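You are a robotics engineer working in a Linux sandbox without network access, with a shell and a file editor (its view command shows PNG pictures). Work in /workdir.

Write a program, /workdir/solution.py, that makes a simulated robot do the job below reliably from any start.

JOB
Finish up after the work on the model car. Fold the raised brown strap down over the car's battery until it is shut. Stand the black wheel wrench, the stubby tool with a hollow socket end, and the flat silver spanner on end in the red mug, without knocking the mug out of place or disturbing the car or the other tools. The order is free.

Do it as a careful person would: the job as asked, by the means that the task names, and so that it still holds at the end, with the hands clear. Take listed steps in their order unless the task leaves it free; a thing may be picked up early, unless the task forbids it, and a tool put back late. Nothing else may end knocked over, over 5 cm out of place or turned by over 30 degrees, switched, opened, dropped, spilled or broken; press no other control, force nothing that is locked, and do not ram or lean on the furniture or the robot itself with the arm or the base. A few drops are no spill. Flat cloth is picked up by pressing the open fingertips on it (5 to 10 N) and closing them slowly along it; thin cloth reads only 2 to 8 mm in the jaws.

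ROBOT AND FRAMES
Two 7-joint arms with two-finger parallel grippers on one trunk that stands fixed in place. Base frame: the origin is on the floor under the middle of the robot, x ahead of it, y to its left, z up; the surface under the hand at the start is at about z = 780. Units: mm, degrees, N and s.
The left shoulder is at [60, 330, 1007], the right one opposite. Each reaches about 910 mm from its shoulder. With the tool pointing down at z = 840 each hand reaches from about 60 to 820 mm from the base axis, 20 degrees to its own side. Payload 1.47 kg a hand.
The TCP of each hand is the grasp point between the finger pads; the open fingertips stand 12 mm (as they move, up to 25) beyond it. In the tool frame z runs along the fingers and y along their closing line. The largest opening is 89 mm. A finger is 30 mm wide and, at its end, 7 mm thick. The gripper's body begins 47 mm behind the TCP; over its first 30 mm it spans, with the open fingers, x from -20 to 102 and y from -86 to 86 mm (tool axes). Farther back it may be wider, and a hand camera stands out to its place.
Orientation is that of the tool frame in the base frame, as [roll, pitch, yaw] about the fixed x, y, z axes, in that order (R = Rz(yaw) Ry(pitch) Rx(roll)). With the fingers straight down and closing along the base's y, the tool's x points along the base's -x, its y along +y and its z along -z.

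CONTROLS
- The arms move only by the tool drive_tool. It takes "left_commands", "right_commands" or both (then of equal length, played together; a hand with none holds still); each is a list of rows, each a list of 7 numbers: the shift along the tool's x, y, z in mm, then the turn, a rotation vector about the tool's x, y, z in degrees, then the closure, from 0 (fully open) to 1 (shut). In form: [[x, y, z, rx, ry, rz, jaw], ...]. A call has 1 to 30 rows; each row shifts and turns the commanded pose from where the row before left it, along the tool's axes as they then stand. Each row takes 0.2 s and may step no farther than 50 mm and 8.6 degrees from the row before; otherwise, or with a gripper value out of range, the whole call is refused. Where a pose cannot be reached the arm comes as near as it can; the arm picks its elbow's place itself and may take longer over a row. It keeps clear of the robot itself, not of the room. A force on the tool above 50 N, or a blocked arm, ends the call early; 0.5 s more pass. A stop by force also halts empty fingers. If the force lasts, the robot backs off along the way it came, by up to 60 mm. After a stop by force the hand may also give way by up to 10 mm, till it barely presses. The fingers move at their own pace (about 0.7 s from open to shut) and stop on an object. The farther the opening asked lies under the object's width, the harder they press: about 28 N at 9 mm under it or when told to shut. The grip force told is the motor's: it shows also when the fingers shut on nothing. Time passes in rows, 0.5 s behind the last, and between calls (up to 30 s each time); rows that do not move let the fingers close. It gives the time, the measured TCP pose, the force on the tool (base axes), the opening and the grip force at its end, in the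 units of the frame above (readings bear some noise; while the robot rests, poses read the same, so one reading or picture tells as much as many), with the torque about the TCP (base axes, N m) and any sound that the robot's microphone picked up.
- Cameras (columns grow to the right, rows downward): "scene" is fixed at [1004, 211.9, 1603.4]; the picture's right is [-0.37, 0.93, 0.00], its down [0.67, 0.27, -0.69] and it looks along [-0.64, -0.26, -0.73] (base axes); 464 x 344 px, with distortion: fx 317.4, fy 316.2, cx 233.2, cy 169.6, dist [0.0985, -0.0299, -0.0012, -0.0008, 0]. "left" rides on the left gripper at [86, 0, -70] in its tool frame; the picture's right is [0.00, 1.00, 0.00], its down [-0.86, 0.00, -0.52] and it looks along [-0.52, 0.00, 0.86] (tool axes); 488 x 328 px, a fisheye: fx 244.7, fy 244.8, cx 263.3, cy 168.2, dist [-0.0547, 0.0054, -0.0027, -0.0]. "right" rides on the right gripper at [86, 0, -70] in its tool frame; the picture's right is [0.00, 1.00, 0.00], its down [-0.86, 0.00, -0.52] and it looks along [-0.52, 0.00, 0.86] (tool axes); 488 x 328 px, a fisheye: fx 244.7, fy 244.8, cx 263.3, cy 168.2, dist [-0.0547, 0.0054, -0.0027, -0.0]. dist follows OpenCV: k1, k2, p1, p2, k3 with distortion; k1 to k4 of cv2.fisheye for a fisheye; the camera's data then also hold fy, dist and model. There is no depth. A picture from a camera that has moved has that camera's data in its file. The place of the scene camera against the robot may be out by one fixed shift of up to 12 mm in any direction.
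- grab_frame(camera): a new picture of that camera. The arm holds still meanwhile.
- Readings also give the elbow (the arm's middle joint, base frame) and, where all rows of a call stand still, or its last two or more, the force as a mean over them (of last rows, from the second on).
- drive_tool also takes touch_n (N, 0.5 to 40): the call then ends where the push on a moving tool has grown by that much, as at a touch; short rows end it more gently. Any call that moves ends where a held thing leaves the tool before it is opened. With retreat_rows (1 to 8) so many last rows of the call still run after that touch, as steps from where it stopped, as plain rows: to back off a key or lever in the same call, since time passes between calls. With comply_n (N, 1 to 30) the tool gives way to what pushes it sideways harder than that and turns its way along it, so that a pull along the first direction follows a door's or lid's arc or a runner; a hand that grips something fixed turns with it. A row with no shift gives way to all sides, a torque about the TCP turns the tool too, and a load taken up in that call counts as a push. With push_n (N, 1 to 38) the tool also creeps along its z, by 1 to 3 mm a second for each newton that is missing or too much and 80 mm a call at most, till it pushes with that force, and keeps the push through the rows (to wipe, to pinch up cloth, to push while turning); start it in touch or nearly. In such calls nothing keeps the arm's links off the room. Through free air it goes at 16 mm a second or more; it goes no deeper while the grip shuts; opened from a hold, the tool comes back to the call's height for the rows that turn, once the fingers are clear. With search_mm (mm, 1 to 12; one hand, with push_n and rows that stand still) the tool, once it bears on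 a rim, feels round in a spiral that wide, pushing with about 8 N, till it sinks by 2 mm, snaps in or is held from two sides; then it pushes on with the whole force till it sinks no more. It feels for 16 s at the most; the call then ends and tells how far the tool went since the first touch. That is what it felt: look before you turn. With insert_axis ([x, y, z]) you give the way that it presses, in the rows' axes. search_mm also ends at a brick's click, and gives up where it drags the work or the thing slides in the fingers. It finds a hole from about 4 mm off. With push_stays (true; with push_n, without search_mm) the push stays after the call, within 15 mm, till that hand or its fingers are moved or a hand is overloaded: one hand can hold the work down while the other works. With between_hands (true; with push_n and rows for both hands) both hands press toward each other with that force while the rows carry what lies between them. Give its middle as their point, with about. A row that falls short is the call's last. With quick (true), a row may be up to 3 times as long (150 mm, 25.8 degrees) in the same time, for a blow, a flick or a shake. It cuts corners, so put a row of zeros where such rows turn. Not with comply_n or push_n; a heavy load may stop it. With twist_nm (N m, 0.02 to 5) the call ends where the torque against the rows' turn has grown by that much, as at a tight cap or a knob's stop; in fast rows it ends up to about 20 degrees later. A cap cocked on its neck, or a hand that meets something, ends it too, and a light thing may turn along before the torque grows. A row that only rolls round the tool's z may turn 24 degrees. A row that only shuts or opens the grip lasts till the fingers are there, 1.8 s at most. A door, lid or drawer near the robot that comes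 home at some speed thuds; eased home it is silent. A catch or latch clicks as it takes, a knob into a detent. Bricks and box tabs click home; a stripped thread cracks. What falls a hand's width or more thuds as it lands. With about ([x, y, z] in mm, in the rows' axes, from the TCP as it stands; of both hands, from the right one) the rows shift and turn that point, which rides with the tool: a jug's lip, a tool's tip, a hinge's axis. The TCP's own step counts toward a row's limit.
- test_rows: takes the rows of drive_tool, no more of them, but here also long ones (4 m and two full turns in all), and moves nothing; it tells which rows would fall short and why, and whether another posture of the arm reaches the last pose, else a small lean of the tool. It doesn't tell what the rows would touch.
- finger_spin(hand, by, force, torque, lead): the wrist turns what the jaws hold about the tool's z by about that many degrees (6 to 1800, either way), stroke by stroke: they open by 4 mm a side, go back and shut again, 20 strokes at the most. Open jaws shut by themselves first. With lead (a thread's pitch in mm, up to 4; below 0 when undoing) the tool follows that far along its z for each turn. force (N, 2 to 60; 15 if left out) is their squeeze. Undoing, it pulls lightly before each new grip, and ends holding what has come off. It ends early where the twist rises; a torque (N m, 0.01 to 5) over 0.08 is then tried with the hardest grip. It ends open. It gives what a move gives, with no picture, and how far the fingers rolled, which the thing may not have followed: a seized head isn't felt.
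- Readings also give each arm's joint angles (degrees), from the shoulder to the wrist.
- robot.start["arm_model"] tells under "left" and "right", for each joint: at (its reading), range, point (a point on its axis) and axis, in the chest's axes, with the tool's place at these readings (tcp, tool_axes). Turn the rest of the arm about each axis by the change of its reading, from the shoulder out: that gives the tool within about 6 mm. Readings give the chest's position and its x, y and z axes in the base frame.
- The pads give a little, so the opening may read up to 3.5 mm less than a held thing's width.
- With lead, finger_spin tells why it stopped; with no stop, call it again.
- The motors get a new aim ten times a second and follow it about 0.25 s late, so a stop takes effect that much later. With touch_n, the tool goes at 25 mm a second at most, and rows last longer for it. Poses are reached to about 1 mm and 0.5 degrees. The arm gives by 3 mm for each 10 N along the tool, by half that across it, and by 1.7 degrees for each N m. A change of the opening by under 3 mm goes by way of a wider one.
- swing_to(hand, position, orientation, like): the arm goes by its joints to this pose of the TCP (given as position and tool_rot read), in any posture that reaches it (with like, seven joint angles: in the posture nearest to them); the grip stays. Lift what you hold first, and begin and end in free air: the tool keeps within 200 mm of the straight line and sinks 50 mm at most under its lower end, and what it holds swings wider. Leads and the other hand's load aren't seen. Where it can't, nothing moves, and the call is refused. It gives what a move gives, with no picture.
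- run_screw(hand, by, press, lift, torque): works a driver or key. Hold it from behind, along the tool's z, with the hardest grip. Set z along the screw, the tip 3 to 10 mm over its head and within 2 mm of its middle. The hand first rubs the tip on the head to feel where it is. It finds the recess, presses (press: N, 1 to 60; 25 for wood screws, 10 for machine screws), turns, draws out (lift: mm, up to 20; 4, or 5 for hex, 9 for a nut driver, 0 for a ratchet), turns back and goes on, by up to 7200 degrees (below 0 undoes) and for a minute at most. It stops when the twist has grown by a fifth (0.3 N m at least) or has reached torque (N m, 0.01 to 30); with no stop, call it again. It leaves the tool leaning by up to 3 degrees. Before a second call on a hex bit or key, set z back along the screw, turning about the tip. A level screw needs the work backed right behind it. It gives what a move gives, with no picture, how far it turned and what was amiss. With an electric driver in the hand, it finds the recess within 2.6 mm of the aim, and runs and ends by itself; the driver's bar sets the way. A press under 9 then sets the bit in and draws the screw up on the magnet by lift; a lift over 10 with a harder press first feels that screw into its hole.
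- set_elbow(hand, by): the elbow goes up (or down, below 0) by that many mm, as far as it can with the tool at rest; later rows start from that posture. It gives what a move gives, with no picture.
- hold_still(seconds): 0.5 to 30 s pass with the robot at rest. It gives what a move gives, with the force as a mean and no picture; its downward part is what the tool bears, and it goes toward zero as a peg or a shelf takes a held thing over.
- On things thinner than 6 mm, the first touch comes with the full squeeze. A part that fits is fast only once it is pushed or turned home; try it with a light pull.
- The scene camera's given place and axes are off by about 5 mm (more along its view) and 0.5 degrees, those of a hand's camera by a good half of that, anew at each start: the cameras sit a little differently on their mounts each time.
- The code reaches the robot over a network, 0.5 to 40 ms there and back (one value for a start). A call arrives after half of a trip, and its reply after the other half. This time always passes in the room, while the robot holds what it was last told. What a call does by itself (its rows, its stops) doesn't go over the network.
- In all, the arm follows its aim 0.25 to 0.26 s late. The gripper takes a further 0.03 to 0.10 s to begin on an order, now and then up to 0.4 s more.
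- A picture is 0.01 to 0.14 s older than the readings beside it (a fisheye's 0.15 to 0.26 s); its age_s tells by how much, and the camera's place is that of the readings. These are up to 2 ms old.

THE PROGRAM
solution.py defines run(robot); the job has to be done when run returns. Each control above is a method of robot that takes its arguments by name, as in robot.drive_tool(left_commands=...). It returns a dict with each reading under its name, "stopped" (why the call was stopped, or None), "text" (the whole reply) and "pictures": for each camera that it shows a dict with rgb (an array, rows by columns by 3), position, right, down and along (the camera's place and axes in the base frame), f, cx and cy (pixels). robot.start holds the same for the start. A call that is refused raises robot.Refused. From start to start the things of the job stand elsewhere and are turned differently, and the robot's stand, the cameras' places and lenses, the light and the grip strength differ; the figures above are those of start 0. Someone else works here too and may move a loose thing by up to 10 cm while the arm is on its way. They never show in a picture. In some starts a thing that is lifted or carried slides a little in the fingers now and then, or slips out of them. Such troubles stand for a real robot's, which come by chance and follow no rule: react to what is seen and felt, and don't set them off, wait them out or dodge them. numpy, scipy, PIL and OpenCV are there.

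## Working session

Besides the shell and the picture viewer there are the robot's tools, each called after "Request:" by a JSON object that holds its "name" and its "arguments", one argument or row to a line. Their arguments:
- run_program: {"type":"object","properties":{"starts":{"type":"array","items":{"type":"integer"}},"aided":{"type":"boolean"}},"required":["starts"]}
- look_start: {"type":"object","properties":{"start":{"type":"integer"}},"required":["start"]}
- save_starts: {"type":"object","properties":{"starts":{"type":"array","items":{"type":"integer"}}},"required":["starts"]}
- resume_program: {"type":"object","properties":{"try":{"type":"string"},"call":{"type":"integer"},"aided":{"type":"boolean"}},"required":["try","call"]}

Start 0 reads:
time: 0.0
left_position: [367.7, 135.1, 1211.4]
left_tool_rot: [-180.0, 0.0, -180.0]
left_wrist_force: [0.1, -0.2, -0.5]
left_wrist_torque: [-0.01, -0.06, 0.04]
left_opening: 88.7
left_grip_force: 0.1
left_joint angles: [59.3, -16.7, -20.3, 91.9, -5.9, 103.7, -141.6]
left_elbow: [57.1, 373.3, 1303.7]
right_position: [364.0, -144.5, 1183.9]
right_tool_rot: [-180.0, 0.0, -180.0]
right_wrist_force: [0.7, -0.8, -0.4]
right_wrist_torque: [-0.03, -0.01, -0.01]
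right_opening: 89.0
right_grip_force: 0.0
right_joint angles: [65.8, -21.7, -24.9, 99.9, -9.1, 99.9, -139.0]
right_elbow: [53.6, -396.4, 1295.8]
chest position: [-0.1, -0.1, 1006.7]
chest axes: [[1.0, -0.0002, 0.0], [0.0002, 1.0, 0.0], [0.0, 0.0, 1.0]]
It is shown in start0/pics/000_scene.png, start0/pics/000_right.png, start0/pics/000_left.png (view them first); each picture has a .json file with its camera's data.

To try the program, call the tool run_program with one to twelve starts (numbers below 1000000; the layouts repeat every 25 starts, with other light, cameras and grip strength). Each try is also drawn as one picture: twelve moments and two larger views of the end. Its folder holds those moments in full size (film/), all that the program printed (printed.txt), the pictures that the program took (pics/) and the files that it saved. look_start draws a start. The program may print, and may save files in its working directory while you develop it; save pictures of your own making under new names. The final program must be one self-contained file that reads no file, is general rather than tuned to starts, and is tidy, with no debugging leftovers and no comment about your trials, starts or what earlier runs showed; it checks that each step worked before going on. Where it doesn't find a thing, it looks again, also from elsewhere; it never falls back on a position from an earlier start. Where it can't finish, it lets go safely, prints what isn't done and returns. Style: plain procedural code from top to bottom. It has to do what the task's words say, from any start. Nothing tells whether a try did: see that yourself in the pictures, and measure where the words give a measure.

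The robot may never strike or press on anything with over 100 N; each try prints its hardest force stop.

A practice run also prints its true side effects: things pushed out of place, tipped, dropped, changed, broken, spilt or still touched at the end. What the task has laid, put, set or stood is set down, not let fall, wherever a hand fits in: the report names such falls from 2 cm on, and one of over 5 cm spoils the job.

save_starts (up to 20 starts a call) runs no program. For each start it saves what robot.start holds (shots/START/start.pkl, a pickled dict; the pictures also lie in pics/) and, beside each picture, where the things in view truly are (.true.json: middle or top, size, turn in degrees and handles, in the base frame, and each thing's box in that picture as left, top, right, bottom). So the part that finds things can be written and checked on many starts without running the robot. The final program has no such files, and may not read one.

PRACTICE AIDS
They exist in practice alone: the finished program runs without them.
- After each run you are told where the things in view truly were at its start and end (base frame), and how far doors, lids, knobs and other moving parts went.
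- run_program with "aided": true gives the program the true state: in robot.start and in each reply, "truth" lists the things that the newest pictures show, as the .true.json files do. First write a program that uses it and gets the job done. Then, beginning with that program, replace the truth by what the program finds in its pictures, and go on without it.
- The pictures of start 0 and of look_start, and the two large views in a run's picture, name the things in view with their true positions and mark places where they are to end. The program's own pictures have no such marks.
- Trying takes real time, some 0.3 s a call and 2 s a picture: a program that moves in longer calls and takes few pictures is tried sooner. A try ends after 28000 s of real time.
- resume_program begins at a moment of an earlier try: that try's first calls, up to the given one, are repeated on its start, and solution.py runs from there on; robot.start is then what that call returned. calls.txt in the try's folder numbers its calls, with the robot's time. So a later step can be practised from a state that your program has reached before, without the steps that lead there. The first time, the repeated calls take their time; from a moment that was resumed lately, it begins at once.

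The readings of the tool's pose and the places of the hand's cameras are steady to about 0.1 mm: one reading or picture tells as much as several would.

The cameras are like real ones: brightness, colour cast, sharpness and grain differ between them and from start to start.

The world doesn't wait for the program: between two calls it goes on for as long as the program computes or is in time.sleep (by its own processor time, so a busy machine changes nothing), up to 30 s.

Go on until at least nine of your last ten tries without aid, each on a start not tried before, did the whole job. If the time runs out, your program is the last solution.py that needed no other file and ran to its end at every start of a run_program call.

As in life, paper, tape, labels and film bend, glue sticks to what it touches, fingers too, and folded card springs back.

```bash
cd /workdir; ls -laR . | head -50; cat start0/pics/*.json; nproc; free -g; python3 -V; pip list 2>/dev/null
```

```text
.:
total 16
drwxr-xr-x  4 agent agent 4096 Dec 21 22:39 .
drwxr-xr-x 22 root  root  4096 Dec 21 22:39 ..
drwxr-xr-x  2 agent agent 4096 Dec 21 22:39 pics
drwxr-xr-x  3 agent agent 4096 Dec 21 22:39 start0

./pics:
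total 8
drwxr-xr-x 2 agent agent 4096 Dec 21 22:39 .
drwxr-xr-x 4 agent agent 4096 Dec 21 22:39 ..

./start0:
total 12
drwxr-xr-x 3 agent agent 4096 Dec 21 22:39 .
drwxr-xr-x 4 agent agent 4096 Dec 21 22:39 ..
drwxr-xr-x 2 agent agent 4096 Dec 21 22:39 pics

./start0/pics:
total 752
drwxr-xr-x 2 agent agent   4096 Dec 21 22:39 .
drwxr-xr-x 3 agent agent   4096 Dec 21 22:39 ..
-rw-r--r-- 1 agent agent    268 Jan  1  1970 000_left.json
-rw-r--r-- 1 agent agent 246952 Jan  1  1970 000_left.png
-rw-r--r-- 1 agent agent    271 Jan  1  1970 000_right.json
-rw-r--r-- 1 agent agent 243954 Jan  1  1970 000_right.png
-rw-r--r-- 1 agent agent    277 Jan  1  1970 000_scene.json
-rw-r--r-- 1 agent agent 250790 Jan  1  1970 000_scene.png
{"position": [281.1, 135.7, 1280.9], "right": [-0.0007, 1.0, -0.0009], "down": [0.8561, 0.001, 0.5167], "along": [0.5167, -0.0004, -0.8561], "f": 244.7, "cx": 263.3, "cy": 168.2, "fy": 244.8, "dist": [-0.0547, 0.0054, -0.0027, -0.0], "model": "fisheye", "age_s": 0.21}{"position": [278.5, -144.8, 1254.6], "right": [-0.0009, 1.0, -0.0009], "down": [0.8559, 0.0013, 0.5171], "along": [0.5171, -0.0003, -0.8559], "f": 244.7, "cx": 263.3, "cy": 168.2, "fy": 244.8, "dist": [-0.0547, 0.0054, -0.0027, -0.0], "model": "fisheye", "age_s": 0.211}{"position": [1004.0, 211.9, 1603.4], "right": [-0.3714, 0.9285, 0.0], "down": [0.6739, 0.2695, -0.6879], "along": [-0.6387, -0.2555, -0.7258], "f": 317.4, "cx": 233.2, "cy": 169.6, "fy": 316.2, "dist": [0.0985, -0.0299, -0.0012, -0.0008, 0], "model": "radial", "age_s": 0.096}2
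               total        used        free      shared  buff/cache   available
Mem:               3           0           3           0           0           3
Swap:              0           0           0
Python 3.13.15
```

View /workdir/start0/pics/000_scene.png

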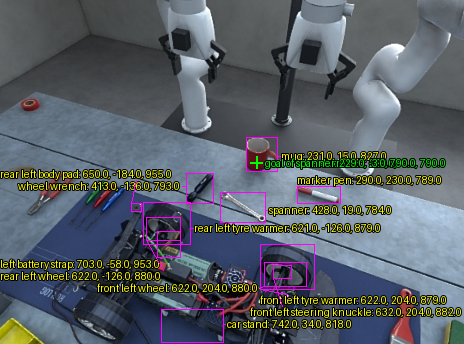

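View /workdir/start0/pics/000_right.png

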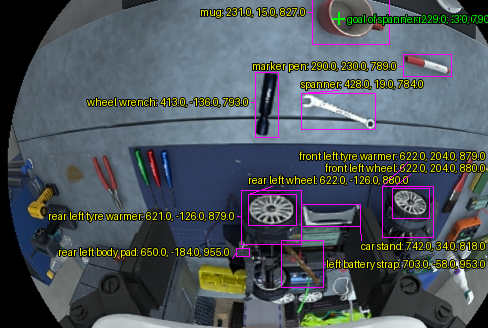

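View /workdir/start0/pics/000_left.png

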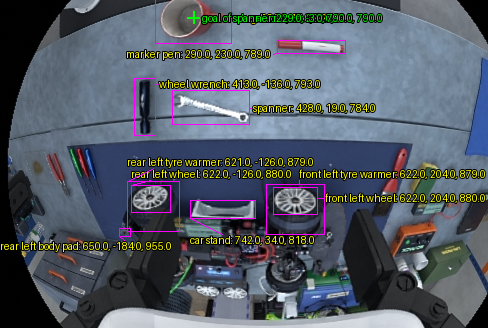

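Request:
{"name": "save_starts", "arguments": {
  "starts": [0,1,2,3,4,5,6,7,8,9,10,11,12,13,14,15,16,17,18,19]
}}

```text
shots/0: start.pkl, pics/000_scene.true.json, pics/000_right.true.json, pics/000_left.true.json
shots/1: start.pkl, pics/000_scene.true.json, pics/000_right.true.json, pics/000_left.true.json
shots/2: start.pkl, pics/000_scene.true.json, pics/000_right.true.json, pics/000_left.true.json
shots/3: start.pkl, pics/000_scene.true.json, pics/000_right.true.json, pics/000_left.true.json
shots/4: start.pkl, pics/000_scene.true.json, pics/000_right.true.json, pics/000_left.true.json
shots/5: start.pkl, pics/000_scene.true.json, pics/000_right.true.json, pics/000_left.true.json
shots/6: start.pkl, pics/000_scene.true.json, pics/000_right.true.json, pics/000_left.true.json
shots/7: start.pkl, pics/000_scene.true.json, pics/000_right.true.json, pics/000_left.true.json
shots/8: start.pkl, pics/000_scene.true.json, pics/000_right.true.json, pics/000_left.true.json
shots/9: start.pkl, pics/000_scene.true.json, pics/000_right.true.json, pics/000_left.true.json
shots/10: start.pkl, pics/000_scene.true.json, pics/000_right.true.json, pics/000_left.true.json
shots/11: start.pkl, pics/000_scene.true.json, pics/000_right.true.json, pics/000_left.true.json
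shots/12: start.pkl, pics/000_scene.true.json, pics/000_right.true.json, pics/000_left.true.json
shots/13: start.pkl, pics/000_scene.true.json, pics/000_right.true.json, pics/000_left.true.json
shots/14: start.pkl, pics/000_scene.true.json, pics/000_right.true.json, pics/000_left.true.json
shots/15: start.pkl, pics/000_scene.true.json, pics/000_right.true.json, pics/000_left.true.json
shots/16: start.pkl, pics/000_scene.true.json, pics/000_right.true.json, pics/000_left.true.json
shots/17: start.pkl, pics/000_scene.true.json, pics/000_right.true.json, pics/000_left.true.json
shots/18: start.pkl, pics/000_scene.true.json, pics/000_right.true.json, pics/000_left.true.json
shots/19: start.pkl, pics/000_scene.true.json, pics/000_right.true.json, pics/000_left.true.json
```

Request:
{"name": "look_start", "arguments": {
  "start": 1
}}

```text
time: 0.0
left_position: [367.9, 134.1, 1218.9]
left_tool_rot: [-180.0, 0.0, 180.0]
left_wrist_force: [0.7, 0.2, -0.7]
left_wrist_torque: [-0.02, 0.03, 0.0]
left_opening: 88.8
left_grip_force: 0.1
left_joint angles: [50.3, -15.0, -13.7, 89.7, -3.6, 104.9, -143.8]
left_elbow: [54.6, 355.0, 1305.2]
right_position: [339.1, -195.6, 1200.0]
right_tool_rot: [180.0, 0.0, -180.0]
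right_wrist_force: [-0.4, 0.2, 0.0]
right_wrist_torque: [-0.03, 0.0, -0.02]
right_opening: 89.2
right_grip_force: 0.0
right_joint angles: [69.9, -31.3, -26.7, 102.4, -14.0, 105.7, -137.2]
right_elbow: [42.9, -440.4, 1283.9]
chest position: [0.1, 0.0, 1007.0]
chest axes: [[1.0, -0.0002, 0.0], [0.0002, 1.0, 0.0], [0.0, 0.0, 1.0]]
pictures: runs/002_start1/pics/000_scene.png, runs/002_start1/pics/000_right.png, runs/002_start1/pics/000_left.png
```

Request:
{"name": "save_starts", "arguments": {
  "starts": [20,21,22,23,24]
}}

```text
shots/20: start.pkl, pics/000_scene.true.json, pics/000_right.true.json, pics/000_left.true.json
shots/21: start.pkl, pics/000_scene.true.json, pics/000_right.true.json, pics/000_left.true.json
shots/22: start.pkl, pics/000_scene.true.json, pics/000_right.true.json, pics/000_left.true.json
shots/23: start.pkl, pics/000_scene.true.json, pics/000_right.true.json, pics/000_left.true.json
shots/24: start.pkl, pics/000_scene.true.json, pics/000_right.true.json, pics/000_left.true.json
```

```bash
cd /workdir; ls -R shots/0; cat shots/0/pics/000_scene.true.json; echo; cat shots/0/pics/000_right.true.json; echo; python3 -c "
import pickle
d=pickle.load(open('shots/0/start.pkl','rb'))
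for k,v in d.items():
    if k!='pictures': print(k,':',v)
for k,v in d['pictures'].items(): print(k,{a:b for a,b in v.items() if a!='rgb'})
import cv2,scipy,numpy;print(cv2.__version__,scipy.__version__,numpy.__version__)
"; python3 -c "import matplotlib" ; python3 -c "import torch"; python3 -c "import sklearn"; which gcc g++
```

```text
shots/0:
pics
start.pkl

shots/0/pics:
000_left.json
000_left.png
000_left.true.json
000_right.json
000_right.png
000_right.true.json
000_scene.json
000_scene.png
000_scene.true.json
{"time_s": 0.0, "things": [{"name": "wheel wrench", "centre": [413.0, -136.0, 793.0], "size": [126.0, 26.0, 26.0], "yaw": 171.0, "tilt": 0, "foot_top_z": [780.0, 806.0], "box": [186, 173, 213, 203]}, {"name": "mug", "centre": [231.0, 15.0, 827.0], "size": [116.0, 78.0, 95.0], "yaw": 82.0, "tilt": 0, "foot_top_z": [780.0, 875.0], "handles": [[239.0, 68.0, 835.0]], "box": [246, 137, 277, 171]}, {"name": "car stand", "centre": [742.0, 34.0, 818.0], "size": [155.0, 126.0, 70.0], "yaw": -90.0, "tilt": 0, "foot_top_z": [783.0, 853.0], "box": [161, 309, 223, 342]}, {"name": "spanner", "centre": [428.0, 19.0, 784.0], "size": [174.0, 30.0, 9.0], "yaw": -107.0, "tilt": 1, "foot_top_z": [778.0, 789.0], "handles": [[427.0, 18.0, 784.0]], "box": [220, 192, 265, 222]}, {"name": "left battery strap", "centre": [703.0, -58.0, 953.0], "handles": [[703.0, -38.0, 994.0]], "moves": "turns", "axis": [1.0, 0.0, 0.0], "pivot": [703.0, -99.0, 880.0], "now": 60.0, "shut_open": [0.0, 100.0], "box": [157, 231, 180, 257]}, {"name": "rear left body pad", "centre": [650.0, -184.0, 955.0], "moves": "turns", "axis": [1.0, 0.0, 0.0], "pivot": [650.0, -184.0, 950.0], "now": -0.0, "shut_open": [-12.0, 12.0], "box": [131, 203, 141, 211]}, {"name": "rear left wheel", "centre": [622.0, -126.0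, 880.0], "size": [102.0, 99.0, 44.0], "yaw": -90.0, "tilt": 90, "foot_top_z": [830.0, 930.0], "box": [146, 217, 180, 240]}, {"name": "rear left tyre warmer", "centre": [621.0, -126.0, 879.0], "size": [118.0, 120.0, 49.0], "yaw": -90.0, "tilt": 90, "foot_top_z": [818.0, 939.0], "box": [143, 202, 190, 244]}, {"name": "front left wheel", "centre": [622.0, 204.0, 880.0], "size": [102.0, 99.0, 44.0], "yaw": -90.0, "tilt": 90, "foot_top_z": [830.0, 930.0], "box": [264, 262, 306, 286]}, {"name": "front left tyre warmer", "centre": [622.0, 204.0, 879.0], "size": [118.0, 120.0, 49.0], "yaw": -90.0, "tilt": 90, "foot_top_z": [818.0, 939.0], "box": [260, 244, 314, 289]}, {"name": "front left steering knuckle", "centre": [632.0, 204.0, 882.0], "moves": "turns", "axis": [0.0, 0.0, 1.0], "pivot": [630.0, 204.0, 880.0], "now": 0.0, "shut_open": [-18.0, 18.0], "box": [273, 265, 291, 278]}, {"name": "marker pen", "centre": [290.0, 230.0, 789.0], "size": [135.0, 20.0, 18.0], "yaw": -90.0, "tilt": 0, "foot_top_z": [780.0, 798.0], "box": [297, 186, 340, 203]}]}
{"time_s": 0.0, "things": [{"name": "wheel wrench", "centre": [413.0, -136.0, 793.0], "size": [126.0, 26.0, 26.0], "yaw": 171.0, "tilt": 0, "foot_top_z": [780.0, 806.0], "box": [255, 72, 278, 137]}, {"name": "mug", "centre": [231.0, 15.0, 827.0], "size": [116.0, 78.0, 95.0], "yaw": 82.0, "tilt": 0, "foot_top_z": [780.0, 875.0], "handles": [[239.0, 68.0, 835.0]], "box": [312, -14, 389, 44]}, {"name": "car stand", "centre": [742.0, 34.0, 818.0], "size": [155.0, 126.0, 70.0], "yaw": -90.0, "tilt": 0, "foot_top_z": [783.0, 853.0], "box": [301, 204, 360, 226]}, {"name": "spanner", "centre": [428.0, 19.0, 784.0], "size": [174.0, 30.0, 9.0], "yaw": -107.0, "tilt": 1, "foot_top_z": [778.0, 789.0], "handles": [[427.0, 18.0, 784.0]], "box": [301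, 93, 375, 129]}, {"name": "left battery strap", "centre": [703.0, -58.0, 953.0], "handles": [[703.0, -38.0, 994.0]], "moves": "turns", "axis": [1.0, 0.0, 0.0], "pivot": [703.0, -99.0, 880.0], "now": 60.0, "shut_open": [0.0, 100.0], "box": [281, 240, 323, 287]}, {"name": "rear left body pad", "centre": [650.0, -184.0, 955.0], "moves": "turns", "axis": [1.0, 0.0, 0.0], "pivot": [650.0, -184.0, 950.0], "now": -0.0, "shut_open": [-12.0, 12.0], "box": [236, 248, 249, 256]}, {"name": "rear left wheel", "centre": [622.0, -126.0, 880.0], "size": [102.0, 99.0, 44.0], "yaw": -90.0, "tilt": 90, "foot_top_z": [830.0, 930.0], "box": [248, 194, 296, 225]}, {"name": "rear left tyre warmer", "centre": [621.0, -126.0, 879.0], "size": [118.0, 120.0, 49.0], "yaw": -90.0, "tilt": 90, "foot_top_z": [818.0, 939.0], "box": [241, 190, 301, 244]}, {"name": "front left wheel", "centre": [622.0, 204.0, 880.0], "size": [102.0, 99.0, 44.0], "yaw": -90.0, "tilt": 90, "foot_top_z": [830.0, 930.0], "box": [392, 188, 429, 218]}, {"name": "front left tyre warmer", "centre": [622.0, 204.0, 879.0], "size": [118.0, 120.0, 49.0], "yaw": -90.0, "tilt": 90, "foot_top_z": [818.0, 939.0], "box": [382, 186, 433, 237]}, {"name": "front left steering knuckle", "centre": [632.0, 204.0, 882.0], "moves": "turns", "axis": [0.0, 0.0, 1.0], "pivot": [630.0, 204.0, 880.0], "now": 0.0, "shut_open": [-18.0, 18.0]}, {"name": "marker pen", "centre": [290.0, 230.0, 789.0], "size": [135.0, 20.0, 18.0], "yaw": -90.0, "tilt": 0, "foot_top_z": [780.0, 798.0], "box": [403, 54, 451, 76]}]}
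stopped : None
text : time: 0.0
left_position: [367.7, 135.1, 1211.4]
left_tool_rot: [-180.0, 0.0, -180.0]
left_wrist_force: [0.1, -0.2, -0.5]
left_wrist_torque: [-0.01, -0.06, 0.04]
left_opening: 88.7
left_grip_force: 0.1
left_joint angles: [59.3, -16.7, -20.3, 91.9, -5.9, 103.7, -141.6]
left_elbow: [57.1, 373.3, 1303.7]
right_position: [364.0, -144.5, 1183.9]
right_tool_rot: [-180.0, 0.0, -180.0]
right_wrist_force: [0.7, -0.8, -0.4]
right_wrist_torque: [-0.03, -0.01, -0.01]
right_opening: 89.0
right_grip_force: 0.0
right_joint angles: [65.8, -21.7, -24.9, 99.9, -9.1, 99.9, -139.0]
right_elbow: [53.6, -396.4, 1295.8]
chest position: [-0.1, -0.1, 1006.7]
chest axes: [[1.0, -0.0002, 0.0], [0.0002, 1.0, 0.0], [0.0, 0.0, 1.0]]
time : 0.0
left_position : [367.7, 135.1, 1211.4]
left_tool_rot : [-180.0, 0.0, -180.0]
left_wrist_force : [0.1, -0.2, -0.5]
left_wrist_torque : [-0.01, -0.06, 0.04]
left_opening : 88.7
left_grip_force : 0.1
left_joint angles : [59.3, -16.7, -20.3, 91.9, -5.9, 103.7, -141.6]
left_elbow : [57.1, 373.3, 1303.7]
right_position : [364.0, -144.5, 1183.9]
right_tool_rot : [-180.0, 0.0, -180.0]
right_wrist_force : [0.7, -0.8, -0.4]
right_wrist_torque : [-0.03, -0.01, -0.01]
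right_opening : 89.0
right_grip_force : 0.0
right_joint angles : [65.8, -21.7, -24.9, 99.9, -9.1, 99.9, -139.0]
right_elbow : [53.6, -396.4, 1295.8]
chest position : [-0.1, -0.1, 1006.7]
chest axes : [[1.0, -0.0002, 0.0], [0.0002, 1.0, 0.0], [0.0, 0.0, 1.0]]
arm_model : {'left': {'at': [59.29, -16.73, -20.31, 91.94, -5.88, 103.75, -141.64], 'range': [[-175.0, 175.0], [-116.0, 118.0], [-175.0, 175.0], [-3.0, 181.0], [-175.0, 175.0], [-95.0, 178.0], [-175.0, 175.0]], 'point': [[60.0, 330.0, 0.0], [60.0, 330.0, 0.0], [16.9, 402.5, 280.6], [56.7, 371.3, 294.8], [308.1, 182.4, 451.0], [308.1, 182.4, 451.0], [367.7, 135.2, 354.0]], 'axis': [[0.0, 0.0, -1.0], [0.8597, 0.5108, 0.0], [0.147, -0.2475, -0.9577], [0.6366, 0.7647, -0.0999], [-0.7616, 0.603, -0.2374], [0.6208, 0.784, -0.0004], [0.0004, 0.0002, 1.0]], 'slides': [False, False, False, False, False, False, False], 'tcp': [367.6, 135.2, 204.2], 'tool_axes': [[-1.0, 0.0002, 0.0004], [0.0002, 1.0, -0.0002], [-0.0004, -0.0002, -1.0]]}, 'right': {'at': [65.84, -21.75, -24.85, 99.92, -9.1, 99.86, -139.0], 'range': [[-175.0, 175.0], [-116.0, 118.0], [-175.0, 175.0], [-3.0, 181.0], [-175.0, 175.0], [-95.0, 178.0], [-175.0, 175.0]], 'point': [[60.0, -330.0, 0.0], [60.0, -330.0, 0.0], [15.6, -429.1, 272.1], [53.8, -397.7, 289.8], [306.7, -194.2, 423.8], [306.7, -194.2, 423.8], [364.0, -144.4, 326.8]], 'axis': [[0.0, 0.0, 1.0], [-0.9124, 0.4093, 0.0], [-0.1517, -0.3381, 0.9288], [-0.6681, 0.7276, 0.1557], [0.7437, 0.6463, 0.1711], [-0.6559, 0.7548, -0.0001], [0.0, -0.0001, -1.0]], 'slides': [False, False, False, False, False, False, False], 'tcp': [364.0, -144.4, 177.0], 'tool_axes': [[-1.0, 0.0003, 0.0], [0.0003, 1.0, -0.0001], [0.0, -0.0001, -1.0]]}}
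scene {'position': array([1004. ,  211.9, 1603.4]), 'right': array([-0.3714,  0.9285,  0.    ]), 'down': array([ 0.6739,  0.2695, -0.6879]), 'along': array([-0.6387, -0.2555, -0.7258]), 'f': 317.4, 'cx': 233.2, 'cy': 169.6, 'fy': 316.2, 'dist': array([ 0.0985, -0.0299, -0.0012, -0.0008,  0.    ]), 'model': 'radial', 'age_s': 0.096}
right {'position': array([ 278.5, -144.8, 1254.6]), 'right': array([-9.e-04,  1.e+00, -9.e-04]), 'down': array([0.8559, 0.0013, 0.5171]), 'along': array([ 5.171e-01, -3.000e-04, -8.559e-01]), 'f': 244.7, 'cx': 263.3, 'cy': 168.2, 'fy': 244.8, 'dist': array([-0.0547,  0.0054, -0.0027, -0.    ]), 'model': 'fisheye', 'age_s': 0.211}
left {'position': array([ 281.1,  135.7, 1280.9]), 'right': array([-7.e-04,  1.e+00, -9.e-04]), 'down': array([0.8561, 0.001 , 0.5167]), 'along': array([ 5.167e-01, -4.000e-04, -8.561e-01]), 'f': 244.7, 'cx': 263.3, 'cy': 168.2, 'fy': 244.8, 'dist': array([-0.0547,  0.0054, -0.0027, -0.    ]), 'model': 'fisheye', 'age_s': 0.21}
4.12.0 1.16.1 2.3.5Traceback (most recent call last):
  File "<string>", line 1, in <module>
    import matplotlib
ModuleNotFoundError: No module named 'matplotlib'
Traceback (most recent call last):
  File "<string>", line 1, in <module>
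    import torch
ModuleNotFoundError: No module named 'torch'
Traceback (most recent call last):
  File "<string>", line 1, in <module>
    import sklearn
ModuleNotFoundError: No module named 'sklearn'
which: no gcc in (/usr/local/sbin:/usr/local/bin:/usr/sbin:/usr/bin:/sbin:/bin)
which: no g++ in (/usr/local/sbin:/usr/local/bin:/usr/sbin:/usr/bin:/sbin:/bin)
```

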